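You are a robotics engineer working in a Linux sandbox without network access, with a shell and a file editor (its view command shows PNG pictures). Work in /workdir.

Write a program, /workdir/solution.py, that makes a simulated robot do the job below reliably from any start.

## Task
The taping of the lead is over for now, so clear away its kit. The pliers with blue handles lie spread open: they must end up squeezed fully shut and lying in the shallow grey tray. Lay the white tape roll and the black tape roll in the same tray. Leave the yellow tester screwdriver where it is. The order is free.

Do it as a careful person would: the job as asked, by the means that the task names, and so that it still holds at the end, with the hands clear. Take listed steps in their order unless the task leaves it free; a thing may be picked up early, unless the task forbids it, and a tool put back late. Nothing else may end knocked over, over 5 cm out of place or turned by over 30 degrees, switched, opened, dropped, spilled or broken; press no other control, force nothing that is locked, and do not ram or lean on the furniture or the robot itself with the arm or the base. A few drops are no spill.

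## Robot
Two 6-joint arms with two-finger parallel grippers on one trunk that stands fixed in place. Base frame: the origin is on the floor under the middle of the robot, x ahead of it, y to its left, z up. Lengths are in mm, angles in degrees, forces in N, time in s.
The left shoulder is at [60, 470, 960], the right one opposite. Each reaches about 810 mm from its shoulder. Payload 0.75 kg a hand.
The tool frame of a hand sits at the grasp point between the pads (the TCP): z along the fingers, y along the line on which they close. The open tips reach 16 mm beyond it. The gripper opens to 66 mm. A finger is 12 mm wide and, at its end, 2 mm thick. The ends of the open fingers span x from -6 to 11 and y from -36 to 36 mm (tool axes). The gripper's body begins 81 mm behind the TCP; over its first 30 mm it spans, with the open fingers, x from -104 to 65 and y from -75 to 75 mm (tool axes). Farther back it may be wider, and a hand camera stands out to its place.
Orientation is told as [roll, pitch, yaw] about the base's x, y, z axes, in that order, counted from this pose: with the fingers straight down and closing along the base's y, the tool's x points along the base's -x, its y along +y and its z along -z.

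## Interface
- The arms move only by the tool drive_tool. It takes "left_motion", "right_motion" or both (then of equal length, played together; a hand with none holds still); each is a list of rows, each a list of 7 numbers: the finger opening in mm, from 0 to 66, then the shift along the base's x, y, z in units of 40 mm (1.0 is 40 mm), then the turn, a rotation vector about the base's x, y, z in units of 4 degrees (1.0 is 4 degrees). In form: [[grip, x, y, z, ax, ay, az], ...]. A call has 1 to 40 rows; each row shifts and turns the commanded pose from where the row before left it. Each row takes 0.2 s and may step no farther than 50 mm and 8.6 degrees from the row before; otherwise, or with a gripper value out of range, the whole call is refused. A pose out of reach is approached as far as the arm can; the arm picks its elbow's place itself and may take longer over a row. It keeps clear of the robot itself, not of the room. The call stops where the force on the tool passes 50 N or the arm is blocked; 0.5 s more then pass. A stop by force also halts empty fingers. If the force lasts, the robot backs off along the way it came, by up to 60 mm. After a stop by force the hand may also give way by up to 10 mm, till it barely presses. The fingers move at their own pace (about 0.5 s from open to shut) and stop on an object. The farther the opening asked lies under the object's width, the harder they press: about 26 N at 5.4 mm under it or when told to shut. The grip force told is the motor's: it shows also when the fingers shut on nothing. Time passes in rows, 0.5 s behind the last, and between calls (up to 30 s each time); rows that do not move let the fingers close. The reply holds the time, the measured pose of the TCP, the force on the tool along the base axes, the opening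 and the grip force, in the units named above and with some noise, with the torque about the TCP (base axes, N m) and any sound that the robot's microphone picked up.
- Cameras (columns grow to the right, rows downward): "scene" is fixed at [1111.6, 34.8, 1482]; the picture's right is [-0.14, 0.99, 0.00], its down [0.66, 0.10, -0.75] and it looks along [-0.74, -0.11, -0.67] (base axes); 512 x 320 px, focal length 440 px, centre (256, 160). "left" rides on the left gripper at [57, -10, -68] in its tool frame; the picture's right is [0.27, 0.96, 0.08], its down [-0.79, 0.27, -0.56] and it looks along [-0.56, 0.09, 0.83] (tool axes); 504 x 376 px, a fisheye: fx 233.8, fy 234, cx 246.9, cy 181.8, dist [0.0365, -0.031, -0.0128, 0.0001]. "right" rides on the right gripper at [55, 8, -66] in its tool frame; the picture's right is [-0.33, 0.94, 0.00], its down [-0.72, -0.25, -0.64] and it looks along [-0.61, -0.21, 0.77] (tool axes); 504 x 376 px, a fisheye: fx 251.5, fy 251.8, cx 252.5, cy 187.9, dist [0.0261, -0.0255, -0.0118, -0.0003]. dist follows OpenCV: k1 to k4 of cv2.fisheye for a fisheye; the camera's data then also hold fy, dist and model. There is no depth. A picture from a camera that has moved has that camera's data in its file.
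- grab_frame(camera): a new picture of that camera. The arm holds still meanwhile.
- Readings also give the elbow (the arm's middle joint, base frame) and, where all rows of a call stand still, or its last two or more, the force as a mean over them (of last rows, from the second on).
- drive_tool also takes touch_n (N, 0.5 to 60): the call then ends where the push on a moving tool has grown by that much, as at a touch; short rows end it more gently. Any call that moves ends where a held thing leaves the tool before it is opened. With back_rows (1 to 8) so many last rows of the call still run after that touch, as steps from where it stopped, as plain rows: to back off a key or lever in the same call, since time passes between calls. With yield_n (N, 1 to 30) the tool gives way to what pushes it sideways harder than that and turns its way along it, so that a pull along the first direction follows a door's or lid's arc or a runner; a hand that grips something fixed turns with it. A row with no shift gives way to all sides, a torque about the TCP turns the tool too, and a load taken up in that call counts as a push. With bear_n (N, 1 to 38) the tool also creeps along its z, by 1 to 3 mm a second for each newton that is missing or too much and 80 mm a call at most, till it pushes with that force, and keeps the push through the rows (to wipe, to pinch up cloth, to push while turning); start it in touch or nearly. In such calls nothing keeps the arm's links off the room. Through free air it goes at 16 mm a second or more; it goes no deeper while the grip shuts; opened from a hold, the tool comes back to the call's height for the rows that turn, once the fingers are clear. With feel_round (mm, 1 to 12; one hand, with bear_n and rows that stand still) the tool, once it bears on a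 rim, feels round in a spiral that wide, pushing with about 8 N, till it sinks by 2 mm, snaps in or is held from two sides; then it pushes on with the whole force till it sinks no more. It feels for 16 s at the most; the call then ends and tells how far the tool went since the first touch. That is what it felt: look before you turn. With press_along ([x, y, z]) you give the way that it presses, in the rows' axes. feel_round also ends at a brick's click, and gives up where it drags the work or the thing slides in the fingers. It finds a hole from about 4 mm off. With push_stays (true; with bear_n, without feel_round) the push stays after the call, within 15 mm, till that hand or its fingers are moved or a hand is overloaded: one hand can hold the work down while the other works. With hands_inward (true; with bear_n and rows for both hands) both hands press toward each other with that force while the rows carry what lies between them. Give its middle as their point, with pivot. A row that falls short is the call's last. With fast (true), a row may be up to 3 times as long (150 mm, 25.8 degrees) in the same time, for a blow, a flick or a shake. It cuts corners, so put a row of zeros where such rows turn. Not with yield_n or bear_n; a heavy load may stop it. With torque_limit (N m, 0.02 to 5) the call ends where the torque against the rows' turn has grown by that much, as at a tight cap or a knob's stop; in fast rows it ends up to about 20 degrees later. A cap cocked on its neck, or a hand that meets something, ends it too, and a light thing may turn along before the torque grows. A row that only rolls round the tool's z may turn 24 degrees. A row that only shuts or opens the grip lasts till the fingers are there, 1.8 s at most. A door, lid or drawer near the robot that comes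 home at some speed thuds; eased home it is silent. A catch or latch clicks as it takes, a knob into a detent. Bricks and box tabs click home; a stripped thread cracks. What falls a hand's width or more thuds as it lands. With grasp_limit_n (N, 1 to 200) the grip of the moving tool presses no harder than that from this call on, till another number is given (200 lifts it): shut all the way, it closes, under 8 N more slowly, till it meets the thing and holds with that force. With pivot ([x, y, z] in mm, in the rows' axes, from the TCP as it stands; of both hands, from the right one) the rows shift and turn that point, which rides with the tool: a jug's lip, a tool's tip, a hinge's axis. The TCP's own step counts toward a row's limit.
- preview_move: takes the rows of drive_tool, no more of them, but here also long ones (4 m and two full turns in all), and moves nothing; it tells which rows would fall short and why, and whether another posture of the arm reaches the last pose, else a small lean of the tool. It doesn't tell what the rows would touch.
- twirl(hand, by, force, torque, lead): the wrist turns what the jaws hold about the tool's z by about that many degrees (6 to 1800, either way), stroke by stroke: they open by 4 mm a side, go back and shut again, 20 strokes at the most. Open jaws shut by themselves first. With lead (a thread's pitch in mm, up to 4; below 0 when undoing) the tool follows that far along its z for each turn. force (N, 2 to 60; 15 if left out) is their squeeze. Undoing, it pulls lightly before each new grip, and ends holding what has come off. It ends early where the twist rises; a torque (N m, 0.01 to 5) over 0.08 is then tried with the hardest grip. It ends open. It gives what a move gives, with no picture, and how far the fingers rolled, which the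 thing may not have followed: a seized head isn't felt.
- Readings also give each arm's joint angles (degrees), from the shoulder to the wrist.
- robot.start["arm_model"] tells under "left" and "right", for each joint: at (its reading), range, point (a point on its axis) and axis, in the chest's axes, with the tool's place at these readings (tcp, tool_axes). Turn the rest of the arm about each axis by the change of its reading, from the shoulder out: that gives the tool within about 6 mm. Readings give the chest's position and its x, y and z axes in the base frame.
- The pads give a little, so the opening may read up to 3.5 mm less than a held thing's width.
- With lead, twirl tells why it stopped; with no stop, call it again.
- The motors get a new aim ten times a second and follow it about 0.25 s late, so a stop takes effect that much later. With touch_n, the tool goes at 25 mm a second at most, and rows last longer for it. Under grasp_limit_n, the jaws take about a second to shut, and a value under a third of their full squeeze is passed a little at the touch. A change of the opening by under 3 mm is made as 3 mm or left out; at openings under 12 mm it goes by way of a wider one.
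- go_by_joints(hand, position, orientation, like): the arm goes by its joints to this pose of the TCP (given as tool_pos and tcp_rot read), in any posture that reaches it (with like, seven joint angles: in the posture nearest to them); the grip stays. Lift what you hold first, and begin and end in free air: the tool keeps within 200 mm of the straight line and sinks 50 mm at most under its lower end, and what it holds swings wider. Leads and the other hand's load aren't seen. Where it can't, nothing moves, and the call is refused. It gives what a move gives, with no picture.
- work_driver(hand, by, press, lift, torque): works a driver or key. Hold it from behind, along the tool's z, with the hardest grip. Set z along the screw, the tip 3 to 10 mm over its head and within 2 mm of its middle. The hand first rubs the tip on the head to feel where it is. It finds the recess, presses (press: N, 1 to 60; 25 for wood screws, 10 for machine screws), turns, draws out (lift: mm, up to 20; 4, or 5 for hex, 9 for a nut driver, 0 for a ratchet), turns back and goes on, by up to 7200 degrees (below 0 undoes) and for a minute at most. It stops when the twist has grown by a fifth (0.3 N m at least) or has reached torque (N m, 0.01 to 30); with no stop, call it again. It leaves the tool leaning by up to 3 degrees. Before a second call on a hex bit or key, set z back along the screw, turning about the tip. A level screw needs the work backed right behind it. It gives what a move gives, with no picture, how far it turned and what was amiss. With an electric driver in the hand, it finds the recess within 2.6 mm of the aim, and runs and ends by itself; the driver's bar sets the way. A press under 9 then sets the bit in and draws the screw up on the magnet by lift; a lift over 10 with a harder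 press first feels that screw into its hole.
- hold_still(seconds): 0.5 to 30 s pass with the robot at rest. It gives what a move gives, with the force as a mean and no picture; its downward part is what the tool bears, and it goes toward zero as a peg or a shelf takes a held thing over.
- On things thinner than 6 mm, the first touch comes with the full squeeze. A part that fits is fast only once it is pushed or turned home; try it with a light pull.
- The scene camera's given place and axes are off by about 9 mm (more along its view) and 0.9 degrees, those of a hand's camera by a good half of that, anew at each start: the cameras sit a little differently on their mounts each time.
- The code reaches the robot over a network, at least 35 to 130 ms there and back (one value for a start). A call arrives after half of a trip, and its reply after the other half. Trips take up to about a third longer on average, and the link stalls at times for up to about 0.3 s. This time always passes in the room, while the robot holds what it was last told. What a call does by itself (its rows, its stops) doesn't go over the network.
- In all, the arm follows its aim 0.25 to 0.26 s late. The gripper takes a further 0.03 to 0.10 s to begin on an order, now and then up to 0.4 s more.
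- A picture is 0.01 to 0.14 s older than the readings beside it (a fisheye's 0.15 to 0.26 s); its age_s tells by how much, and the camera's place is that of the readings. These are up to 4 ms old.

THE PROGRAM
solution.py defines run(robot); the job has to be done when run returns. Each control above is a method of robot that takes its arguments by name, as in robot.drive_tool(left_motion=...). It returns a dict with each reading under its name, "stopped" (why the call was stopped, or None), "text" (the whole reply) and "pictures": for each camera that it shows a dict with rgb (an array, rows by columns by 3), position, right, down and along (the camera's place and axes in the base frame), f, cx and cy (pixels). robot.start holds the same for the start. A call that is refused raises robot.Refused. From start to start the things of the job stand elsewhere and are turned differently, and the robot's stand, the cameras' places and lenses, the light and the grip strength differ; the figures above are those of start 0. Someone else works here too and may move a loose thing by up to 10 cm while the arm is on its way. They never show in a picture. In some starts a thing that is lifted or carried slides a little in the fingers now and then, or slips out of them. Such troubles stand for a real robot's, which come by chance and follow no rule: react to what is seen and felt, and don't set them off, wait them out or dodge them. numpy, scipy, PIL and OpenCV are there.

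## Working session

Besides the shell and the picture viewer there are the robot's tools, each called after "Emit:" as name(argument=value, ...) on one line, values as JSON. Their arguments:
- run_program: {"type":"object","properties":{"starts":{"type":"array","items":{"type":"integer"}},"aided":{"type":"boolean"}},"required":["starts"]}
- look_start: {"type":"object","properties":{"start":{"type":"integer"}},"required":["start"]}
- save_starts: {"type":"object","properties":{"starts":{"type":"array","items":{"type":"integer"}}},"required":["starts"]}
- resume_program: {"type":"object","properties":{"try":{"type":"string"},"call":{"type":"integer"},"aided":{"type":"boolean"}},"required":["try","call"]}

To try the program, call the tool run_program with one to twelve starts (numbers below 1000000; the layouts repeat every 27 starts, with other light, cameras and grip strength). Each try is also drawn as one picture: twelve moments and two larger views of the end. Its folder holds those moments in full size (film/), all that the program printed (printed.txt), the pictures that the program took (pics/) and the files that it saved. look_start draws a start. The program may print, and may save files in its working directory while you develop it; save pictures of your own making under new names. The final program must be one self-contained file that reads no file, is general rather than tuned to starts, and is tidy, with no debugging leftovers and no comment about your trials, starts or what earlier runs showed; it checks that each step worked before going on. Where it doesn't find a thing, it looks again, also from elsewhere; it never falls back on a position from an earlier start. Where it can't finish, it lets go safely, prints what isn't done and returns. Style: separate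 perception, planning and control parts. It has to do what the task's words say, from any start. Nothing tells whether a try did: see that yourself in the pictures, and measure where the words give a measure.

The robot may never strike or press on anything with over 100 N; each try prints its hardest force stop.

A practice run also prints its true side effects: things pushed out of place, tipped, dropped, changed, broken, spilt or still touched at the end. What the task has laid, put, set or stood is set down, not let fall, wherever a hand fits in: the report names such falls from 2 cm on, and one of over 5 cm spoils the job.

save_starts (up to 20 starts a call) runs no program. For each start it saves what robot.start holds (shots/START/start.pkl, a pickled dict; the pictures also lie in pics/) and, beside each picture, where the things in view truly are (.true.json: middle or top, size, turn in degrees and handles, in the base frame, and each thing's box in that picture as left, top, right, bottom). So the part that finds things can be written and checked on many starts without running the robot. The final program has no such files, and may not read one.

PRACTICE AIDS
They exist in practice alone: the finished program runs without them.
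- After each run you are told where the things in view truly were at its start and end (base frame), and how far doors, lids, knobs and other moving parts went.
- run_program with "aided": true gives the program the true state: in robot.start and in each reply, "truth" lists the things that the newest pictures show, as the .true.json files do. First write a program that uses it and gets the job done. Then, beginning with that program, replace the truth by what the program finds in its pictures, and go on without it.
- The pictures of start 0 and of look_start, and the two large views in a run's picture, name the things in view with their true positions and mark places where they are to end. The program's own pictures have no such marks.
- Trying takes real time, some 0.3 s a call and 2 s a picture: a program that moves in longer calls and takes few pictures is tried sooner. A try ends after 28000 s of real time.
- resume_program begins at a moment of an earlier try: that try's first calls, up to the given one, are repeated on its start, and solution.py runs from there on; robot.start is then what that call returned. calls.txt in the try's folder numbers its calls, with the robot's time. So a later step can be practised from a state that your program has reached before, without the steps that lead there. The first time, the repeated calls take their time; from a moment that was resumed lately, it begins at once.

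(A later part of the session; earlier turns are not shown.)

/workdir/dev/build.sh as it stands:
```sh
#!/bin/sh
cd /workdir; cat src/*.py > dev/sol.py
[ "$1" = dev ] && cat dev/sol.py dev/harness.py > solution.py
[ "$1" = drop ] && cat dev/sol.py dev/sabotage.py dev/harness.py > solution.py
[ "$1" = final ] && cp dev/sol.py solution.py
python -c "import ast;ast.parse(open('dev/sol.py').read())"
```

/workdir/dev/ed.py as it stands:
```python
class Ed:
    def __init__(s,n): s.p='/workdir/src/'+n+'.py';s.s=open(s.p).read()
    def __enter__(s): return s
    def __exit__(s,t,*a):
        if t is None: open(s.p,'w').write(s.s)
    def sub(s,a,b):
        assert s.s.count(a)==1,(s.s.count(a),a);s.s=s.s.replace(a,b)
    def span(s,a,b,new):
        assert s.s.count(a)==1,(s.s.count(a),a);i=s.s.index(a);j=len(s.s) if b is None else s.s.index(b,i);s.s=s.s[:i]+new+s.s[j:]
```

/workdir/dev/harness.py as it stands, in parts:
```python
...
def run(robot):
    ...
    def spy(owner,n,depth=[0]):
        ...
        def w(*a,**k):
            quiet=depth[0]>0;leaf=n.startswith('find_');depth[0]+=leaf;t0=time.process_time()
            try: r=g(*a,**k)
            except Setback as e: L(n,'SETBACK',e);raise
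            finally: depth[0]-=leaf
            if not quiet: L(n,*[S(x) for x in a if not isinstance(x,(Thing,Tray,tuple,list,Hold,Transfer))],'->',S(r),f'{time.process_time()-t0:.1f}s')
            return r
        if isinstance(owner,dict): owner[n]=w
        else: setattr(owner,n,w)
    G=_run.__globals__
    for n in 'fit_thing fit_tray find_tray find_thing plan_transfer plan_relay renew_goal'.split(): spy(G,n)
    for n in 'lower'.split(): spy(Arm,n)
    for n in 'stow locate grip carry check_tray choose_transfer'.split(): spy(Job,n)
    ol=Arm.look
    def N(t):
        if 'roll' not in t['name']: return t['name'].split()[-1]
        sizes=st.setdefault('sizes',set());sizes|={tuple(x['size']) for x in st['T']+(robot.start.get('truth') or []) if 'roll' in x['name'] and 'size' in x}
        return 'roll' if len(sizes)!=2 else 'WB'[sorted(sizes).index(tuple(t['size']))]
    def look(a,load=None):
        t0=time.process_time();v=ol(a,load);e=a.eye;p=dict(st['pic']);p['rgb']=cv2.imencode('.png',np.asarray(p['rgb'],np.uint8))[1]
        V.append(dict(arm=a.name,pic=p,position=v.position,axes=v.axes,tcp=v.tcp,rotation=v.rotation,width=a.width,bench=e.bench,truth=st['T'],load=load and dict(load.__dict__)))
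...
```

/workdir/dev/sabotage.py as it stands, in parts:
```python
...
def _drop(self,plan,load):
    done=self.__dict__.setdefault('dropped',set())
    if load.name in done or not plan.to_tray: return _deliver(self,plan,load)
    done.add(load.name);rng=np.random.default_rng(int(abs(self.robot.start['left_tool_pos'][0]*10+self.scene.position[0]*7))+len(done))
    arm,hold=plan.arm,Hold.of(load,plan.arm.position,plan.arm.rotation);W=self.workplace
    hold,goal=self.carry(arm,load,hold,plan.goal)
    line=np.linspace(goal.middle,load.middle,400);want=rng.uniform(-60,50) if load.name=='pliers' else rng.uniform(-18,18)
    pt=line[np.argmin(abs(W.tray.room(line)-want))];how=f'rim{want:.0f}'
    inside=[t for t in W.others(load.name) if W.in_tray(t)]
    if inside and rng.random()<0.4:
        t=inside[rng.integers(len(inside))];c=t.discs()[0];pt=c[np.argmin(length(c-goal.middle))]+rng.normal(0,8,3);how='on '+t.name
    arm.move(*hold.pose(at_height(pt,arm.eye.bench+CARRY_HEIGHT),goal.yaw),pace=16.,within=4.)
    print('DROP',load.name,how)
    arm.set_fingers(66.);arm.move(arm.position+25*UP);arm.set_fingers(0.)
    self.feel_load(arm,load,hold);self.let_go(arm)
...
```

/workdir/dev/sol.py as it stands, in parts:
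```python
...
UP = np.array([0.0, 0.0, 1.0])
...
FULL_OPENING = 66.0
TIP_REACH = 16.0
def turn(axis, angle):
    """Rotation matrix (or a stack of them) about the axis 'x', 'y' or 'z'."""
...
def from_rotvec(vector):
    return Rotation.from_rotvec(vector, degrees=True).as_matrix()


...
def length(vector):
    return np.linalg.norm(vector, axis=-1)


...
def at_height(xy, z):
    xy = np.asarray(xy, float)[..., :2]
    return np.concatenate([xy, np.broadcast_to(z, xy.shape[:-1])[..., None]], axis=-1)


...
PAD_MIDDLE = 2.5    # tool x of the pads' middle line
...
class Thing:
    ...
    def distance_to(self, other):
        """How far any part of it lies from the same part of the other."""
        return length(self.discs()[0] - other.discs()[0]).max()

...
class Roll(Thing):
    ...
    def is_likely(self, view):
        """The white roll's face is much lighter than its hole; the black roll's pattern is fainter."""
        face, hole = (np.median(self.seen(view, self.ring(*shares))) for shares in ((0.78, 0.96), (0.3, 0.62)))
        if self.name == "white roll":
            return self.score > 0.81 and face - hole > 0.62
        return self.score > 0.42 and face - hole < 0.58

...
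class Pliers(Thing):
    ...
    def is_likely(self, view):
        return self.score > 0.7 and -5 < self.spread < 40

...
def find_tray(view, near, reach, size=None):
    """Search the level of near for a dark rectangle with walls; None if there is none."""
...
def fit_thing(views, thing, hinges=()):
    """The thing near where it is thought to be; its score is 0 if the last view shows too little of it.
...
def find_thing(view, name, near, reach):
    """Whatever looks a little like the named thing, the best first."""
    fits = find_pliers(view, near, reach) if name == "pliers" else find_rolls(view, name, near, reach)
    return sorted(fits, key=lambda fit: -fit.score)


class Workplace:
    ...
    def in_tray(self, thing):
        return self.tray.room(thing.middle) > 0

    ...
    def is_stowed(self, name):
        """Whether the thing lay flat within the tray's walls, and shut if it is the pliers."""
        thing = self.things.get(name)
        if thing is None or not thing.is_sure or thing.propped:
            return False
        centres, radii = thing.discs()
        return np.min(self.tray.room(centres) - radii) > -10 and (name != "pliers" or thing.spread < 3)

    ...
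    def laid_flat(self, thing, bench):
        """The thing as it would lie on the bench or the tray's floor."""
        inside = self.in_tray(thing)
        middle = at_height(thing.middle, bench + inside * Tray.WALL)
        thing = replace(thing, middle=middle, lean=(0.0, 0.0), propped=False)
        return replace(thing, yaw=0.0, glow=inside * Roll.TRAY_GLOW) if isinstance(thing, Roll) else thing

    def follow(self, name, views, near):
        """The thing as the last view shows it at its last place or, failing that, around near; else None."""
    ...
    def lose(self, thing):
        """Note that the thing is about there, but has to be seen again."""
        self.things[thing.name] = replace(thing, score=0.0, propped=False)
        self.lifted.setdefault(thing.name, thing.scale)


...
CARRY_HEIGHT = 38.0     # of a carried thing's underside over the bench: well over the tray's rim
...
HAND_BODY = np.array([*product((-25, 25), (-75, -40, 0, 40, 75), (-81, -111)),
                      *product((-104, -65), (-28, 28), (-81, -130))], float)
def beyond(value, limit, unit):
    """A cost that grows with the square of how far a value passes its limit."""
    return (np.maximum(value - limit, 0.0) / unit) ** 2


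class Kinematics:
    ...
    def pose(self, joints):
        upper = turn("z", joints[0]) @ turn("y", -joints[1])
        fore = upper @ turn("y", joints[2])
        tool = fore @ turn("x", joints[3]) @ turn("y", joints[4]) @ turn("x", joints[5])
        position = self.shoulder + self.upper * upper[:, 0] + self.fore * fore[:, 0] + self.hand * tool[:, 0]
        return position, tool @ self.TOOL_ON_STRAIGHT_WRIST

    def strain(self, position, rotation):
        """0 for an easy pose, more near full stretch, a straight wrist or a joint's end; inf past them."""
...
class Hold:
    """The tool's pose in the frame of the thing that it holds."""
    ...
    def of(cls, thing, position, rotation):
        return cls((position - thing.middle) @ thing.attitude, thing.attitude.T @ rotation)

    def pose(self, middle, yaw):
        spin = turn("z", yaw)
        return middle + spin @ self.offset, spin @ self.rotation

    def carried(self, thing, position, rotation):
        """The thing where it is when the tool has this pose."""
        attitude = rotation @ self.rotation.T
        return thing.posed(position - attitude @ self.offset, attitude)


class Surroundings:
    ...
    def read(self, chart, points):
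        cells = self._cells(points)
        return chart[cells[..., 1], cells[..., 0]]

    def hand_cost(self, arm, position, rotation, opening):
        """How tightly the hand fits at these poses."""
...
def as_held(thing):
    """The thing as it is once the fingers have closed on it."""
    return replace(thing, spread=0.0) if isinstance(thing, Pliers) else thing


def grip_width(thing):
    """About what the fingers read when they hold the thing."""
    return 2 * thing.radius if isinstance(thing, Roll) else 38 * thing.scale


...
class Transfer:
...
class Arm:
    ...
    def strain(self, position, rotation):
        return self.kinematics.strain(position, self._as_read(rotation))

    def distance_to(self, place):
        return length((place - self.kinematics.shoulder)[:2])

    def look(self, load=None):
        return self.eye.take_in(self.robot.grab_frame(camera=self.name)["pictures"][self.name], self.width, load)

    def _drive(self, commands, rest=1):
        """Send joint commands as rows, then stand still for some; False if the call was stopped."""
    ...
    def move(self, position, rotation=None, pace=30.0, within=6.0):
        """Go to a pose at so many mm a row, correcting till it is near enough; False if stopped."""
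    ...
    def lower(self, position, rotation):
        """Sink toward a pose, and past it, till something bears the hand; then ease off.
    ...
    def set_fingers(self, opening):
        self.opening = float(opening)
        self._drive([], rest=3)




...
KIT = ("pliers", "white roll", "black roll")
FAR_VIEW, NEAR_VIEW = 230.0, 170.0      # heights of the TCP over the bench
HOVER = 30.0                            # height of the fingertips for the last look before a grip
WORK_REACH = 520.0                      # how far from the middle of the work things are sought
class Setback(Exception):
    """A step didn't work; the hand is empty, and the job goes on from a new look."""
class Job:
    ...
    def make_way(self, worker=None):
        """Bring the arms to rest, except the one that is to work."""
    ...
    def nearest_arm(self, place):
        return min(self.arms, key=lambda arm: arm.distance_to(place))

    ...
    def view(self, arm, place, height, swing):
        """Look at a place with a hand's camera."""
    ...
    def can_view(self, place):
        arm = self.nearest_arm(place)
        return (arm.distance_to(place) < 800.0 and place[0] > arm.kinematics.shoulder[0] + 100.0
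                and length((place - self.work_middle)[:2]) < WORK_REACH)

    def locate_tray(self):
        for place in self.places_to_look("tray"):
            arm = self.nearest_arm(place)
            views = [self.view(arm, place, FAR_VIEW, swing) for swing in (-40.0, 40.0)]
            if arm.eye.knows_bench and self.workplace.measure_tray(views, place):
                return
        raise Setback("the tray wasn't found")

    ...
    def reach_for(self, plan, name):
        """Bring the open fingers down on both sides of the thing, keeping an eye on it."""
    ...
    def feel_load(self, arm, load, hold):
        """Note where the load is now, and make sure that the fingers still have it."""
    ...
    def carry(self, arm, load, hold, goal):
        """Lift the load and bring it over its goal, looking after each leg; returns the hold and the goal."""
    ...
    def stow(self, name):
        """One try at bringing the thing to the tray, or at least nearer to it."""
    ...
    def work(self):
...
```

```bash
cd /workdir/dev && cat > e31.py <<'EOF'
from ed import Ed
with Ed('e_plan') as e:
    e.sub('''    def pose(self, middle, yaw):
        spin = turn("z", yaw)
        return middle + spin @ self.offset, spin @ self.rotation
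''','''    def pose(self, middle, yaw, lean=LEVEL):
        attitude = from_rotvec([*lean, 0.0]) @ turn("z", yaw)
        return middle + attitude @ self.offset, attitude @ self.rotation
''')
    e.sub('''        """How tightly the hand fits at these poses."""
''','''        """How tightly the hand fits at these poses; inf if the tray's wall stands between the fingers."""
''')
    e.sub('''        return (beyond(-low.min(axis=1), -12, 2) + beyond(-deck.min(axis=1), -15, 2)
                + beyond(-clutter.min(axis=1), -15, 5) + 0.5 * np.sum(np.minimum(low, clutter) < 1, axis=1)
                + beyond(-height[:, -len(camera) - len(HAND_BODY):].min(axis=1), -22, 3))
''','''        cant = np.degrees(np.arcsin(rotation[:, 2, 1]))
        cost = (beyond(-low.min(axis=1), -12, 2) + beyond(-deck.min(axis=1), -15, 2)
                + beyond(-clutter.min(axis=1), -15, 5) + 0.5 * np.sum(np.minimum(low, clutter) < 1, axis=1)
                + beyond(-height[:, -len(camera) - len(HAND_BODY):].min(axis=1), -22, 3) + (cant / 5) ** 2)
        return np.where(self._astride_wall(position, rotation, opening), np.inf, cost)

    def _astride_wall(self, position, rotation, opening):
        tips = np.array([position + rotation @ [PAD_MIDDLE, side * (opening / 2 + 1), TIP_REACH] for side in (-1, 1)])
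        room = self.tray.room(tips)
        return ((room.min(axis=0) < 0) & (room.max(axis=0) > -self.tray.WALL)
                & (tips[..., 2].max(axis=0) < self.bench + self.tray.height - 6))
''')
    e.span('def cheapest(','@dataclass(frozen=True)\nclass Transfer','''def pick_opening(thing):
    return grip_width(thing) + 16.0 if isinstance(thing, Pliers) and thing.is_shut else FULL_OPENING


def release_opening(width):
    return min(width + 10.0, FULL_OPENING)


def cheapest(arm, poses, costs, surroundings, opening):
    """The best of these poses of the hand: its whole cost and its index."""
    positions, rotations = poses
    costs = costs + np.maximum(arm.strain(positions, rotations), arm.strain(positions + CARRY_HEIGHT * UP, rotations))
    order = np.argsort(costs)
    best = (np.inf, None)
    for batch in np.array_split(order, 1 + len(order) // 600):
        if len(batch) == 0 or costs[batch[0]] >= best[0]:
            break
        totals = costs[batch] + surroundings.hand_cost(arm, positions[batch], rotations[batch], opening)
        if totals.min() < best[0]:
            best = (totals.min(), batch[totals.argmin()])
    return best


''')
    e.sub('''def release_opening(width):
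    return min(width + 10.0, FULL_OPENING)


def awkwardness''','def awkwardness')
    e.span('''        cost, _, pick_yaw = cheapest(arm, hold,''','''def plan_relay''','''        picks, lays = hold.pose(thing.middle, pick_yaws, thing.lean), hold.pose(middles, yaws)
        cost, pick = cheapest(arm, picks, awkwardness(grip), surroundings, pick_opening(thing))
        if cost >= best.cost:
            continue
        cost, lay = cheapest(arm, lays, cost + costs, surroundings, release_opening(grip_width(thing)))
        if cost >= best.cost:
            continue
        ends = [hold.pose(at_height(middle, surroundings.bench + CARRY_HEIGHT), yaw)
                for middle, yaw in ((thing.middle, pick_yaws[pick]), (middles[lay], yaws[lay]))]
        way = arm.kinematics.way(*ends, np.linspace(0.1, 0.9, 9), loaded=True)
        cost += np.mean(arm.strain(*way) + surroundings.hand_cost(arm, *way, grip_width(thing)))
        if cost < best.cost:
            goal = replace(as_held(thing), middle=middles[lay], yaw=yaws[lay], lean=LEVEL)
            best = Transfer(cost, arm, hold, pick_yaws[pick], goal)
    return best


''')
    e.sub('''        picks, lays = hold.pose(thing.middle, pick_yaws, thing.lean), hold.pose(middles, yaws)
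        cost, pick = cheapest(arm, picks, awkwardness(grip), surroundings, pick_opening(thing))
''','''        cost, pick = cheapest(arm, hold.pose(thing.middle, pick_yaws, thing.lean), awkwardness(grip),
                              surroundings, pick_opening(thing))
''')
    e.sub('''        cost, lay = cheapest(arm, lays, cost + costs, surroundings, release_opening(grip_width(thing)))
''','''        cost, lay = cheapest(arm, hold.pose(middles, yaws), cost + costs,
                             surroundings, release_opening(grip_width(thing)))
''')
    e.sub('''    _, middle, yaw = cheapest(arm, hold, middles, yaws, costs + change, surroundings, release_opening(arm.width))
    return goal if middle is None else replace(goal, middle=middle, yaw=yaw)
''','''    _, best = cheapest(arm, hold.pose(middles, yaws), costs + change, surroundings, release_opening(arm.width))
    return goal if best is None else replace(goal, middle=middles[best], yaw=yaws[best])
''')
with Ed('a_head') as e:
    e.sub('''FINGERS_DOWN =''','''LEVEL = (0.0, 0.0)
FINGERS_DOWN =''')
with Ed('d_things') as e:
    e.sub('lean: tuple = (0.0, 0.0)    # rotation','lean: tuple = LEVEL         # rotation')
    e.sub('lean=(0.0, 0.0), propped','lean=LEVEL, propped')
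    e.sub('''    @property
    def waist(self):''','''    @property
    def is_shut(self):
        return self.spread < 3.0

    @property
    def waist(self):''')
    e.sub('or thing.spread < 3)','or thing.is_shut)')
with Ed('f_control') as e:
    e.sub('''    def lower(self, position, rotation):
        """Sink toward a pose, and past it, till''','''    def lower(self, position, rotation, past=30.0):
        """Sink toward a pose, and at most so far past it, till''')
    e.sub('while depth < drop + 30.0:','while depth < drop + past:')
    e.sub('''        self._drive([], rest=3)




''','''        self._drive([], rest=3)


''') if e.s.endswith('rest=3)\n\n\n\n\n') else None
with Ed('g_job') as e:
    e.sub('''    """A step didn't work; the hand is empty, and the job goes on from a new look."""
''','''    """A step didn't work; the hand is empty, and the job goes on from a new look."""
    TRIES = 1       # how many of a thing's tries it uses up


class NotFound(Setback):
    """A search of the whole workplace came to nothing."""
    TRIES = 4
''')
    e.sub('''        self.once_put_back = set()
''','''        self.doubted = set()
''')
    e.sub('''        found = [find_tray(scene, near, WORK_REACH)] if name == "tray" else find_thing(scene, name, near, WORK_REACH)
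''','''        if name == "tray":
            found = [find_tray(scene, near, WORK_REACH)]
        else:
            found = [thing for thing in find_thing(scene, name, near, WORK_REACH) if thing.is_likely(scene)]
''')
    e.sub('''raise Setback("the tray wasn't found")''','''raise NotFound("the tray wasn't found")''')
    e.span('''        raise Setback("not found")''','''    # ---- Handling''','''        raise NotFound("not found")

    def examine(self, arm, name, place):
        first = self.view(arm, place, FAR_VIEW, -35.0)
        thing = self.workplace.follow(name, [first], place)
        place, height = (thing.middle, NEAR_VIEW) if thing and self.can_view(thing.middle) else (place, FAR_VIEW)
        return self.workplace.follow(name, [first, self.view(arm, place, height, 35.0)], place)

    def check_tray(self, arm):
        """Look again at the tray and at all that ought to lie in it."""
        workplace = self.workplace
        unseen = [thing.name for thing in workplace.things.values() if workplace.in_tray(thing)]
        views = [self.view(arm, workplace.tray.middle, NEAR_VIEW, -45.0)]
        for swing in (15.0, 75.0, -75.0):
            views.append(self.view(arm, workplace.tray.middle, NEAR_VIEW, swing))
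            unseen = [name for name in unseen
                      if not (workplace.follow(name, views, workplace.tray.middle) and workplace.is_stowed(name))]
            if not unseen:
                return
        for name in unseen:
            workplace.lose(workplace.things[name])

''')
    e.span('''    def reach_for(self, plan, name):''','''    def feel_load(''','''    def reach_for(self, plan, name):
        """Bring the open fingers down beside the thing, with an eye on it; returns how far short they rest."""
        arm, workplace = plan.arm, self.workplace
        planned = thing = workplace.things[name]

        def hover(height):
            """The last stretch down runs along the fingers, so that they sweep no more room than they fill."""
            return position + HOVER * rotation[:, 2] / rotation[2, 2] + (height - HOVER) * UP

        position, rotation = plan.hold.pose(thing.middle, plan.pick_yaw, thing.lean)
        arm.opening = pick_opening(thing)
        arm.move(hover(arm.position[2] - position[2]), rotation, within=20.0)
        for height, within in [(80.0, 8.0)] + 3 * [(HOVER, 1.5)]:
            if not arm.move(hover(height), rotation, pace=20.0, within=within):
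                raise Setback("the arm was stopped on its way down")
            thing = workplace.follow(name, [arm.eye.views[-1], arm.look()], thing.middle)
            if not thing or thing.distance_to(planned) > 25.0:
                raise Setback("no longer where it was seen")
            position, rotation = plan.hold.pose(thing.middle, plan.pick_yaw + thing.yaw - planned.yaw, planned.lean)
            if height == HOVER and length(np.cross(position - arm.position, rotation[:, 2])) < 2.0:
                break
        above = arm.lower(position, rotation, past=4.0) if thing.propped else arm.lower(position, rotation)
        if above > thing.height / 2:
            raise Setback("the fingers didn't come to rest beside it")
        return above

    def doubt_once(self, *matter):
        """True the first time only: a doubtful step is done over once, and then taken as it comes."""
        is_new = matter not in self.doubted
        self.doubted.add(matter)
        return is_new

    def grip(self, plan, name):
        """Close the fingers with their whole force, which also squeezes the pliers shut; returns the load."""
        is_shallow = self.reach_for(plan, name) > 4.0
        arm, thing = plan.arm, self.workplace.things[name]
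        self.workplace.lose(as_held(thing))
        arm.set_fingers(0.0)
        if abs(arm.width - grip_width(thing)) > 12.0 or is_shallow and self.doubt_once(name, "grip"):
            self.let_go(arm)
            raise Setback("no firm grip")
        if isinstance(thing, Roll):
            return replace(thing, yaw=plan.pick_yaw)
        seen = thing if thing.propped else fit_thing([arm.look()], as_held(thing))
        return replace(as_held(seen if seen.is_sure else thing), scale=thing.scale)

''')
    e.sub('''    def carry(self, arm, load, hold, goal):''','''    def carry(self, arm, load, hold, goal, to_tray):''')
    e.sub('''        load, to_tray = hold.carried(load, arm.position, arm.rotation), workplace.in_tray(goal)
''','''        load = hold.carried(load, arm.position, arm.rotation)
''')
    e.sub('''            seen = as_held(fit_thing(view, load, flat=False))
            if seen.is_sure and seen.distance_to(load) > 10.0:
                load, hold = seen, Hold.of(seen, arm.position, arm.rotation)
''','''            if isinstance(load, Pliers):
                seen = as_held(fit_thing([view], load, hinges=view.rotation[None, :2, 1]))
                if seen.is_sure and seen.distance_to(load) > 10.0:
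                    load, hold = seen, Hold.of(seen, arm.position, arm.rotation)
''')
    e.span('''        for goal in (plan.goal, load):''','''    @staticmethod
    def let_go''','''        for goal, to_tray in ((plan.goal, plan.to_tray), (load, False)):
            hold, goal = self.carry(arm, load, hold, goal, to_tray)
            goal = replace(self.workplace.laid_flat(goal, arm.eye.bench), yaw=goal.yaw)
            above = arm.lower(*hold.pose(goal.middle, goal.yaw))
            self.feel_load(arm, load, hold)
            if above < (18.0 if isinstance(load, Pliers) else 12.0) or not self.doubt_once(load.name, "landing"):
                break
        self.let_go(arm)

''')
    e.sub('''        self.reach_for(plan, name)
        self.deliver''','''        self.deliver''')
    e.span('''    def work(self):''',None,'''    def work(self):
        self.locate_tray()
        tries = dict.fromkeys(KIT, 8)
        while names := [name for name in self.left_over() if tries[name] > 0]:
            try:
                self.stow(names[0])
                tries[names[0]] -= 1
            except Setback as setback:
                print(f"{names[0]}: {setback}")
                tries[names[0]] -= setback.TRIES
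        if self.left_over():
            self.check_tray(self.nearest_arm(self.workplace.tray.middle))

    def wind_up(self):
        """Set down whatever is still held, and bring the hands clear."""
        for arm in self.arms:
            if arm.holds_something:
                arm.lower(at_height(arm.position, arm.eye.bench + TIP_REACH), arm.rotation)
                self.let_go(arm)
        self.make_way()


def run(robot):
    job = Job(robot)
    for stage in (job.work, job.wind_up):
        try:
            stage()
        except (Setback, robot.Refused) as trouble:
            print(f"Can't go on: {trouble}")
    left_over = job.left_over()
    print("Not done: " + ", ".join(left_over) if left_over else "The shut pliers and both rolls lie in the tray.")
''')
EOF
python e31.py && sed -i 's/self.carry(arm,load,hold,plan.goal)/self.carry(arm,load,hold,plan.goal,True)/' sabotage.py && sed -i "s/ sc{x.score:.2f}>\"\n    if isinstance(x,Tray)/X/" harness.py && python - <<'EOF'
p='/workdir/dev/harness.py';s=open(p).read()
s=s.replace("""{getattr(x,'spread',0):.1f} sc{x.score:.2f}>\"""","""{getattr(x,'spread',0):.1f} sc{x.score:.2f}{' PROP'*x.propped}>\"""")
s=s.replace("leaf=n.startswith('find_')","leaf=n.startswith('find_') or n=='fit_propped'").replace("'fit_thing fit_tray","'fit_propped fit_thing fit_tray")
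s=s.replace("    for n in 'lower'.split(): spy(Arm,n)","    for n in 'lower'.split(): spy(Arm,n)\n    spy(Workplace,'follow')")
open(p,'w').write(s)
EOF
./build.sh none; tail -c 300 ../src/f_control.py | cat -A | tail -8; head -3 ../src/g_job.py | cat -A; python -m pyflakes sol.py 2>&1 | head
```

```text
        z = self.eye.bench + height$
        return z < self.position[2] + 8.0 or self.move(at_height(self.position, z), pace=pace)$
$
    def set_fingers(self, opening):$
        self.opening = float(opening)$
        self._drive([], rest=3)$
$
$
$
$
# ======================================================================================$
python3.13: No module named pyflakes
```

```bash
cd /workdir/dev && cat > e32.py <<'EOF'
from ed import Ed
with Ed('g_job') as e:
    e.sub('''        if isinstance(thing, Roll):
            return replace(thing, yaw=plan.pick_yaw)
        seen = thing if thing.propped else fit_thing([arm.look()], as_held(thing))
        return replace(as_held(seen if seen.is_sure else thing), scale=thing.scale)
''','''        if isinstance(thing, Roll):
            return replace(thing, yaw=plan.pick_yaw)
        view = arm.look()
        seen = fit_thing([view], self.workplace.laid_flat(as_held(thing), view.bench))
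        return replace(as_held(seen if seen.is_sure and not thing.propped else thing), scale=thing.scale)
''')
import glob
for p in glob.glob('/workdir/src/*.py'):
    s=open(p).read().strip('\n')+'\n'
    if not p.endswith('g_job.py'): s+='\n' if p.endswith('a_head.py') else '\n\n'
    open(p,'w').write(s)
EOF
python e32.py && ./build.sh dev && wc -l sol.py
```

```text
1770 sol.py
```

Emit:
run_program(starts=[15,70,38,39,40,41,42,43], aided=true)

```text
start 15: the program ran to its end; ended at 224 s after 164 calls; force stops 0; side effects: none; picture: runs/015_start15/film.png
truly, at the start (base frame, mm): pliers handle middle [651.0, 379.0, 767.0], turned to 25.0 degrees (shut 0.0, open 32.0); combination pliers middle [696.0, 361.0, 768.0], turned 63.0 degrees; bench tray top [551.0, 563.0, 763.0], turned -57.0 degrees; insulating tape roll middle [399.0, 647.0, 769.0], turned 137.0 degrees; insulating tape roll middle [491.0, 815.0, 769.0], turned 152.0 degrees; bench tray middle [551.0, 563.0, 771.0], turned -57.0 degrees
truly, at the end (base frame, mm): pliers handle middle [543.0, 573.0, 770.0], turned to 0.0 degrees (shut 0.0, open 32.0); combination pliers middle [534.0, 551.0, 771.0], turned -4.0 degrees; bench tray top [552.0, 563.0, 763.0], turned -57.0 degrees; insulating tape roll middle [510.0, 495.0, 772.0], turned -169.0 degrees; insulating tape roll middle [590.0, 638.0, 772.0], turned 176.0 degrees; bench tray middle [552.0, 563.0, 771.0], turned -57.0 degrees
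truly, parts that move: pliers handle turns from 0 (shut) to 32 (open) degrees: 25 at the start, -0 to 25 on the way, 0 at the end; top parts chest drawer slides from 0 (shut) to 474 (open) mm: 0 at the start, 0 to 0 on the way, 0 at the end; socket one switch turns from -22 (shut) to 22 (open) degrees: -22 at the start, -22 to -22 on the way, -22 at the end; second parts chest drawer slides from 0 (shut) to 474 (open) mm: 0 at the start, 0 to 0 on the way, 0 at the end; socket two switch turns from -22 (shut) to 22 (open) degrees: -22 at the start, -22 to -22 on the way, -22 at the end; bulb holder switch turns from -22 (shut) to 22 (open) degrees: -22 at the start, -22 to -22 on the way, -22 at the end; top tool chest drawer slides from 0 (shut) to 474 (open) mm: 0 at the start, 0 to 0 on the way, 0 at the end; third parts chest drawer slides from 0 (shut) to 474 (open) mm: 0 at the start, 0 to 0 on the way, 0 at the end
The shut pliers and both rolls lie in the tray.
t 224.1 looks 33

start 70: the program ran to its end; ended at 281 s after 185 calls; force stops 0; side effects: none; picture: runs/015_start70/film.png
truly, at the start (base frame, mm): pliers handle middle [339.0, -298.0, 704.0], turned to 25.0 degrees (shut 0.0, open 32.0); combination pliers middle [296.0, -311.0, 704.0], turned -78.0 degrees; bench tray top [378.0, 77.0, 700.0], turned -107.0 degrees; insulating tape roll middle [353.0, 252.0, 705.0], turned -136.0 degrees; insulating tape roll middle [387.0, 324.0, 705.0], turned -86.0 degrees; bench tray middle [378.0, 77.0, 708.0], turned -107.0 degrees; light bulb middle [609.0, 187.0, 723.0], turned -130.0 degrees; hand lamp holder middle [650.0, 146.0, 716.0], turned -130.0 degrees
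truly, at the end (base frame, mm): pliers handle middle [387.0, 73.0, 707.0], turned to 0.0 degrees (shut 0.0, open 32.0); combination pliers middle [389.0, 95.0, 707.0], turned -164.0 degrees; bench tray top [380.0, 77.0, 700.0], turned -108.0 degrees; insulating tape roll middle [342.0, 141.0, 708.0], turned -133.0 degrees; insulating tape roll middle [427.0, 28.0, 708.0], turned -166.0 degrees; battery tester slider middle [399.0, 644.0, 721.0], slid to 0.0 (shut 0.0, open 12.0); battery tester middle [427.0, 674.0, 709.0], turned -97.0 degrees; socket one switch middle [568.0, 376.0, 759.0], turned to -22.0 degrees (shut -22.0, open 22.0)
truly, parts that move: pliers handle turns from 0 (shut) to 32 (open) degrees: 25 at the start, -0 to 25 on the way, 0 at the end; battery tester slider slides from 0 (shut) to 12 (open) mm: 0 at the start, 0 to 0 on the way, 0 at the end; socket one switch turns from -22 (shut) to 22 (open) degrees: -22 at the start, -22 to -22 on the way, -22 at the end; socket two switch turns from -22 (shut) to 22 (open) degrees: -22 at the start, -22 to -22 on the way, -22 at the end; bulb holder switch turns from -22 (shut) to 22 (open) degrees: -22 at the start, -22 to -22 on the way, -22 at the end; main breaker turns from -32 (shut) to 32 (open) degrees: 32 at the start, 32 to 32 on the way, 32 at the end
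The shut pliers and both rolls lie in the tray.
t 281.1 looks 35

start 38: the program ran to its end; ended at 279 s after 181 calls; force stops 0; side effects: none; picture: runs/015_start38/film.png
truly, at the start (base frame, mm): pliers handle middle [522.0, -340.0, 751.0], turned to 25.0 degrees (shut 0.0, open 32.0); combination pliers middle [479.0, -335.0, 752.0], turned -100.0 degrees; bench tray top [433.0, -100.0, 748.0], turned 99.0 degrees; insulating tape roll middle [311.0, 129.0, 753.0], turned 164.0 degrees; insulating tape roll middle [410.0, 186.0, 753.0], turned -79.0 degrees; bench tray middle [433.0, -100.0, 755.0], turned 99.0 degrees; light bulb middle [575.0, 88.0, 770.0], turned -124.0 degrees; hand lamp holder middle [618.0, 52.0, 763.0], turned -124.0 degrees; blackened bulb middle [586.0, 431.0, 867.0], turned -91.0 degrees
truly, at the end (base frame, mm): pliers handle middle [417.0, -97.0, 754.0], turned to 0.0 degrees (shut 0.0, open 32.0); combination pliers middle [425.0, -116.0, 754.0], turned 43.0 degrees; bench tray top [433.0, -100.0, 748.0], turned 99.0 degrees; insulating tape roll middle [503.0, -136.0, 755.0], turned 18.0 degrees; insulating tape roll middle [385.0, -65.0, 755.0], turned -145.0 degrees; battery tester slider middle [327.0, 505.0, 770.0], slid to 0.0 (shut 0.0, open 12.0); battery tester middle [350.0, 536.0, 757.0], turned -91.0 degrees; blackened bulb middle [586.0, 431.0, 867.0], turned -91.0 degrees
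truly, parts that move: pliers handle turns from 0 (shut) to 32 (open) degrees: 25 at the start, -0 to 25 on the way, 0 at the end; battery tester slider slides from 0 (shut) to 12 (open) mm: 0 at the start, 0 to 0 on the way, 0 at the end; bulb holder switch turns from -22 (shut) to 22 (open) degrees: -22 at the start, -22 to -22 on the way, -22 at the end; main breaker turns from -32 (shut) to 32 (open) degrees: 32 at the start, 32 to 32 on the way, 32 at the end; socket two switch turns from -22 (shut) to 22 (open) degrees: -22 at the start, -22 to -22 on the way, -22 at the end; socket one switch turns from -22 (shut) to 22 (open) degrees: -22 at the start, -22 to -22 on the way, -22 at the end
The shut pliers and both rolls lie in the tray.
t 279.4 looks 34

start 39: the program ran to its end; ended at 239 s after 173 calls; force stops 0; side effects: none; picture: runs/015_start39/film.png
truly, at the start (base frame, mm): pliers handle middle [399.0, -285.0, 788.0], turned to 25.0 degrees (shut 0.0, open 32.0); combination pliers middle [361.0, -260.0, 788.0], turned -127.0 degrees; bench tray top [412.0, -35.0, 784.0], turned -99.0 degrees; insulating tape roll middle [308.0, 126.0, 789.0], turned 143.0 degrees; insulating tape roll middle [376.0, 242.0, 789.0], turned 53.0 degrees; bench tray middle [412.0, -35.0, 792.0], turned -99.0 degrees; light bulb middle [637.0, 162.0, 807.0], turned -126.0 degrees
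truly, at the end (base frame, mm): pliers handle middle [406.0, -36.0, 791.0], turned to 0.0 degrees (shut 0.0, open 32.0); combination pliers middle [407.0, -58.0, 791.0], turned 20.0 degrees; bench tray top [410.0, -31.0, 784.0], turned -99.0 degrees; insulating tape roll middle [400.0, 20.0, 792.0], turned -167.0 degrees; insulating tape roll middle [343.0, -2.0, 792.0], turned 69.0 degrees
truly, parts that move: pliers handle turns from 0 (shut) to 32 (open) degrees: 25 at the start, -0 to 25 on the way, 0 at the end; battery tester slider slides from 0 (shut) to 12 (open) mm: -0 at the start, -0 to -0 on the way, -0 at the end; socket two switch turns from -22 (shut) to 22 (open) degrees: -22 at the start, -22 to -22 on the way, -22 at the end; socket one switch turns from -22 (shut) to 22 (open) degrees: -22 at the start, -22 to -22 on the way, -22 at the end; bulb holder switch turns from -22 (shut) to 22 (open) degrees: -22 at the start, -22 to -22 on the way, -22 at the end; main breaker turns from -32 (shut) to 32 (open) degrees: 32 at the start, 32 to 32 on the way, 32 at the end; third parts chest drawer slides from 0 (shut) to 442 (open) mm: 0 at the start, 0 to 0 on the way, 0 at the end
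The shut pliers and both rolls lie in the tray.
t 239.1 looks 32

start 40: the program ran to its end; ended at 237 s after 166 calls; force stops 0; side effects: none; picture: runs/015_start40/film.png
truly, at the start (base frame, mm): pliers handle middle [394.0, -144.0, 787.0], turned to 25.0 degrees (shut 0.0, open 32.0); combination pliers middle [350.0, -132.0, 787.0], turned -110.0 degrees; bench tray top [382.0, 105.0, 783.0], turned -97.0 degrees; insulating tape roll middle [400.0, 276.0, 788.0], turned 41.0 degrees; insulating tape roll middle [380.0, 361.0, 788.0], turned 61.0 degrees; bench tray middle [382.0, 105.0, 791.0], turned -97.0 degrees; light bulb middle [576.0, 324.0, 806.0], turned -122.0 degrees; hand lamp holder middle [622.0, 289.0, 799.0], turned -122.0 degrees
truly, at the end (base frame, mm): pliers handle middle [379.0, 113.0, 790.0], turned to 0.0 degrees (shut 0.0, open 32.0); combination pliers middle [382.0, 91.0, 790.0], turned 28.0 degrees; bench tray top [388.0, 109.0, 783.0], turned -97.0 degrees; insulating tape roll middle [434.0, 58.0, 791.0], turned -86.0 degrees; insulating tape roll middle [327.0, 147.0, 791.0], turned 0.0 degrees; light bulb middle [576.0, 324.0, 806.0], turned -122.0 degrees
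truly, parts that move: pliers handle turns from 0 (shut) to 32 (open) degrees: 25 at the start, -0 to 25 on the way, 0 at the end; socket one switch turns from -22 (shut) to 22 (open) degrees: -22 at the start, -22 to -22 on the way, -22 at the end; socket two switch turns from -22 (shut) to 22 (open) degrees: -22 at the start, -22 to -22 on the way, -22 at the end; bulb holder switch turns from -22 (shut) to 22 (open) degrees: -22 at the start, -22 to -22 on the way, -22 at the end; main breaker turns from -32 (shut) to 32 (open) degrees: 32 at the start, 32 to 32 on the way, 32 at the end; battery tester slider slides from 0 (shut) to 12 (open) mm: -0 at the start, -0 to -0 on the way, -0 at the end
The shut pliers and both rolls lie in the tray.
t 236.7 looks 31

start 41: the program ran to its end; ended at 245 s after 169 calls; force stops 0; side effects: none; picture: runs/015_start41/film.png
truly, at the start (base frame, mm): pliers handle middle [568.0, -240.0, 779.0], turned to 25.0 degrees (shut 0.0, open 32.0); combination pliers middle [536.0, -277.0, 779.0], turned -46.0 degrees; bench tray top [504.0, -15.0, 775.0], turned -98.0 degrees; insulating tape roll middle [370.0, 169.0, 780.0], turned 6.0 degrees; insulating tape roll middle [586.0, 281.0, 780.0], turned -34.0 degrees; bench tray middle [504.0, -15.0, 783.0], turned -98.0 degrees; light bulb middle [732.0, 203.0, 799.0], turned -126.0 degrees; hand lamp holder middle [779.0, 162.0, 792.0], turned -126.0 degrees
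truly, at the end (base frame, mm): pliers handle middle [502.0, -39.0, 782.0], turned to 0.0 degrees (shut 0.0, open 32.0); combination pliers middle [499.0, -63.0, 782.0], turned 13.0 degrees; bench tray top [505.0, -13.0, 775.0], turned -98.0 degrees; insulating tape roll middle [453.0, 56.0, 784.0], turned 85.0 degrees; insulating tape roll middle [441.0, -9.0, 784.0], turned -61.0 degrees
truly, parts that move: pliers handle turns from 0 (shut) to 32 (open) degrees: 25 at the start, -0 to 25 on the way, 0 at the end; socket one switch turns from -22 (shut) to 22 (open) degrees: -22 at the start, -22 to -22 on the way, -22 at the end; socket two switch turns from -22 (shut) to 22 (open) degrees: -22 at the start, -22 to -22 on the way, -22 at the end; battery tester slider slides from 0 (shut) to 13 (open) mm: -0 at the start, -0 to -0 on the way, -0 at the end; bulb holder switch turns from -22 (shut) to 22 (open) degrees: -22 at the start, -22 to -22 on the way, -22 at the end; main breaker turns from -32 (shut) to 32 (open) degrees: 32 at the start, 32 to 32 on the way, 32 at the end
The shut pliers and both rolls lie in the tray.
t 245.0 looks 31

start 42: the program ran to its end; ended at 380 s after 279 calls; force stops 0; side effects: none; picture: runs/015_start42/film.png
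truly, at the start (base frame, mm): pliers handle middle [651.0, 379.0, 767.0], turned to 25.0 degrees (shut 0.0, open 32.0); combination pliers middle [696.0, 361.0, 768.0], turned 63.0 degrees; bench tray top [551.0, 563.0, 763.0], turned -57.0 degrees; insulating tape roll middle [399.0, 647.0, 769.0], turned 137.0 degrees; insulating tape roll middle [491.0, 815.0, 769.0], turned 152.0 degrees; bench tray middle [551.0, 563.0, 771.0], turned -57.0 degrees
truly, at the end (base frame, mm): pliers handle middle [546.0, 576.0, 770.0], turned to 0.3 degrees (shut 0.0, open 32.0); combination pliers middle [534.0, 556.0, 771.0], turned -11.0 degrees; bench tray top [553.0, 567.0, 763.0], turned -57.0 degrees; insulating tape roll middle [598.0, 644.0, 772.0], turned 75.0 degrees; insulating tape roll middle [518.0, 503.0, 772.0], turned 156.0 degrees; bench tray middle [553.0, 567.0, 771.0], turned -57.0 degrees
truly, parts that move: pliers handle turns from 0 (shut) to 32 (open) degrees: 25 at the start, -0 to 25 on the way, 0.3 at the end; top parts chest drawer slides from 0 (shut) to 474 (open) mm: 0 at the start, 0 to 0 on the way, 0 at the end; second parts chest drawer slides from 0 (shut) to 474 (open) mm: 0 at the start, 0 to 0 on the way, 0 at the end; socket one switch turns from -22 (shut) to 22 (open) degrees: -22 at the start, -22 to -22 on the way, -22 at the end; socket two switch turns from -22 (shut) to 22 (open) degrees: -22 at the start, -22 to -22 on the way, -22 at the end; third parts chest drawer slides from 0 (shut) to 474 (open) mm: 0 at the start, 0 to 0 on the way, 0 at the end; bulb holder switch turns from -22 (shut) to 22 (open) degrees: -22 at the start, -22 to -22 on the way, -22 at the end
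left arm: stopped in row 5 (left hand): the held thing left the tool; the commanded pose is now the measured one
pliers: slipped out of the fingers
left arm: stopped in row 5 (left hand): the held thing left the tool; the commanded pose is now the measured one
pliers: slipped out of the fingers
left arm: stopped in row 8 (left hand): the held thing left the tool; the commanded pose is now the measured one
pliers: slipped out of the fingers
The shut pliers and both rolls lie in the tray.
t 380.2 looks 57

start 43: the program ran to its end; ended at 369 s after 259 calls; force stops 0; side effects: none; picture: runs/015_start43/film.png
truly, at the start (base frame, mm): pliers handle middle [339.0, -298.0, 704.0], turned to 25.0 degrees (shut 0.0, open 32.0); combination pliers middle [296.0, -311.0, 704.0], turned -78.0 degrees; bench tray top [378.0, 77.0, 700.0], turned -107.0 degrees; insulating tape roll middle [353.0, 252.0, 705.0], turned -136.0 degrees; insulating tape roll middle [387.0, 324.0, 705.0], turned -86.0 degrees; bench tray middle [378.0, 77.0, 708.0], turned -107.0 degrees; light bulb middle [609.0, 187.0, 723.0], turned -130.0 degrees; hand lamp holder middle [650.0, 146.0, 716.0], turned -130.0 degrees
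truly, at the end (base frame, mm): pliers handle middle [367.0, 45.0, 707.0], turned to 0.0 degrees (shut 0.0, open 32.0); combination pliers middle [374.0, 66.0, 707.0], turned -179.0 degrees; bench tray top [378.0, 77.0, 700.0], turned -108.0 degrees; insulating tape roll middle [405.0, 119.0, 708.0], turned -134.0 degrees; insulating tape roll middle [331.0, 132.0, 708.0], turned -112.0 degrees; socket one switch middle [568.0, 376.0, 759.0], turned to -22.0 degrees (shut -22.0, open 22.0)
truly, parts that move: pliers handle turns from 0 (shut) to 32 (open) degrees: 25 at the start, -0 to 25 on the way, 0 at the end; socket one switch turns from -22 (shut) to 22 (open) degrees: -22 at the start, -22 to -22 on the way, -22 at the end; socket two switch turns from -22 (shut) to 22 (open) degrees: -22 at the start, -22 to -22 on the way, -22 at the end; bulb holder switch turns from -22 (shut) to 22 (open) degrees: -22 at the start, -22 to -22 on the way, -22 at the end; battery tester slider slides from 0 (shut) to 12 (open) mm: 0 at the start, 0 to 0 on the way, 0 at the end; main breaker turns from -32 (shut) to 32 (open) degrees: 32 at the start, 32 to 32 on the way, 32 at the end
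The shut pliers and both rolls lie in the tray.
t 368.8 looks 53
```

```bash
cd /workdir/dev && python sm.py '015_*' | cut -c1-700; grep -c PROP ../runs/015_*/log.txt; grep -h 'fit_propped' ../runs/015_*/log.txt | cut -c1-150 | head -40
```

```text
015_start15 [37s Pl c23.6 p-10 k-9] L-0.3 tilt-pliers12#8 tilt-pliers14#9 tilt-pliers12#10 tilt-pliers13#11 tilt-pliers14#12 L6.9 [105s Wl c0.2 p0] L-1.1 L7.0 [166s Bl c0.1 p0] L-0.9 L-0.4
015_start38 [33s Pr c6.7 p-15] L0.3 L-1.0 [117s Wr c7.5 p-25] L-0.4 L0.4 [217s Bl c1.2 p-15] L0.8 L-0.5
015_start39 [23s Pr c6.5 p0] L-0.5 L-0.8 [112s Wl c7.8 p-25] L0.8 L-0.6 TRAY+3#21 [179s Bl c0.9 p0] L0.5 L-1.1 TRAY+3#30
015_start40 [28s Pr c9.9 p-25] L1.0 L-0.0 [113s Wl c0.4 p-5] L-2.2 L-0.5 TRAY+4#20 [181s Bl c0.8 p10] L-1.1 L0.6
015_start41 [27s Pr c10.5 p-5] L1.2 L2.8 [103s Wl c1.7 p15] L-0.3 L0.2 [178s Bl c1.1 p-15] L0.7 L-0.7 TRAY+3#29
015_start42 [36s Pl c23.3 p-10 k-9] L0.7 !67:stopped in row 5 (left hand): the held thing left  **71s#9 slipped out of the fingers** [90s Pl c24.1 p-20 k-9] L0.2 !117:stopped in row 5 (left hand): the held thing left  **120s#16 slipped out of the fingers** [128s Pl c9.9 p-30 k-3] L1.1 !170:stopped in row 8 (left hand): the held thing left  **173s#25 slipped out of the fingers** tilt-pliers7#26 tilt-pliers7#27 tilt-pliers7#28 tilt-pliers7#29 [194s Pl c16.7 p10 k-3] tilt-pliers7#30 tilt-pliers7#31 tilt-pliers7#32 L-6.9 L7.3 TRAY+4#36 [257s Wl c0.3 p0] L0.6 L2.5 [321s Bl c0.1 p0] L0.3 L6.3
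015_start43 [42s Pr c7.0 p-15] L3.0 L33.8 L-0.1 [150s Pr c28.5 p25 k-6] L1.7 tilt-pliers7#26 tilt-pliers15#27 tilt-pliers11#28 tilt-pliers9#29 tilt-pliers7#30 tilt-pliers7#31 L3.5 [248s Wl c1.3 p15] L-0.7 L1.1 [310s Bl c0.0 p0] L0.3 L0.3
015_start70 [47s Pr c19.4 p25 k-6] L0.8 L5.7 [155s Wl c1.3 p5] L-0.0 L-0.8 [215s Bl c0.3 p-5] L-0.5 L0.1
../runs/015_start15/log.txt:0
../runs/015_start38/log.txt:0
../runs/015_start39/log.txt:0
../runs/015_start40/log.txt:0
../runs/015_start41/log.txt:0
../runs/015_start42/log.txt:21
../runs/015_start43/log.txt:0
../runs/015_start70/log.txt:0
 100.3 fit_propped 9.0 -> <pliers [ 410.4 -125.2  749.9] y43.0 l[-0.2 -0.4] s0.935 -0.1 sc0.97> 0.7s
 201.3 fit_propped 9.2 -> <pliers [ 410.5 -125.   752. ] y43.2 l[-0.7 -0.2] s0.935 -0.3 sc0.97> 0.7s
 271.2 fit_propped 8.8 -> <pliers [ 402.7 -126.6  757.4] y42.8 l[0.4 0.2] s0.935 -0.3 sc0.96> 0.9s
 170.2 fit_propped 171.4 -> <pliers [388.3 -51.7 789.3] y20.3 l[-1.9  0.5] s0.979 -1.0 sc0.97> 1.0s
  87.1 fit_propped 171.8 -> <pliers [481.8 -58.7 776.3] y12.6 l[-0.9 -0.1] s1.059 -0.1 sc0.97> 1.0s
 169.0 fit_propped 172.5 -> <pliers [479.2 -44.3 779.2] y12.1 l[-1.2  1.2] s1.059 -0.8 sc0.96> 1.1s
 237.2 fit_propped 172.1 -> <pliers [479.8 -43.5 779.2] y11.8 l[-1.3  1.1] s1.059 -0.9 sc0.96> 1.1s
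 177.6 fit_propped 33.0 -> <pliers [581.3 488.8 794.4] y58.1 l[-11.6   2.7] s1.078 -1.7 sc0.97> 1.5s
 181.4 fit_propped 33.8 -> <pliers [583.1 497.7 779.3] y59.2 l[-8.2  3.1] s1.078 -0.7 sc0.96 PROP> 0.2s
 202.6 fit_propped 33.8 -> <pliers [586.5 496.2 780.5] y60.0 l[-9.5  1.5] s1.078 -0.6 sc0.98 PROP> 0.1s
 207.7 fit_propped 33.8 -> <pliers [582.3 497.5 778. ] y59.7 l[-8.   3.4] s1.078 -0.4 sc0.97 PROP> 0.2s
 210.3 fit_propped 33.8 -> <pliers [582.5 497.7 777.6] y59.6 l[-7.6  3.3] s1.078 -0.4 sc0.97 PROP> 0.2s
 231.8 fit_propped 72.8 -> <pliers [383.1  63.8 703.3] y-178.4 l[ 1.  -0.9] s0.970 -0.3 sc0.96> 0.9s
 301.4 fit_propped 72.4 -> <pliers [389.7  63.9 704.1] y-178.4 l[-0.3 -0.8] s0.970 -0.4 sc0.96> 0.8s
 362.0 fit_propped 73.4 -> <pliers [390.6  64.6 703.7] y-177.6 l[ 1.3 -0.2] s0.970 -0.3 sc0.97> 0.9s
 136.8 fit_propped 162.7 -> <pliers [398.   97.2 702.3] y-163.6 l[-0.2 -0.6] s0.980 -0.3 sc0.96> 0.8s
```

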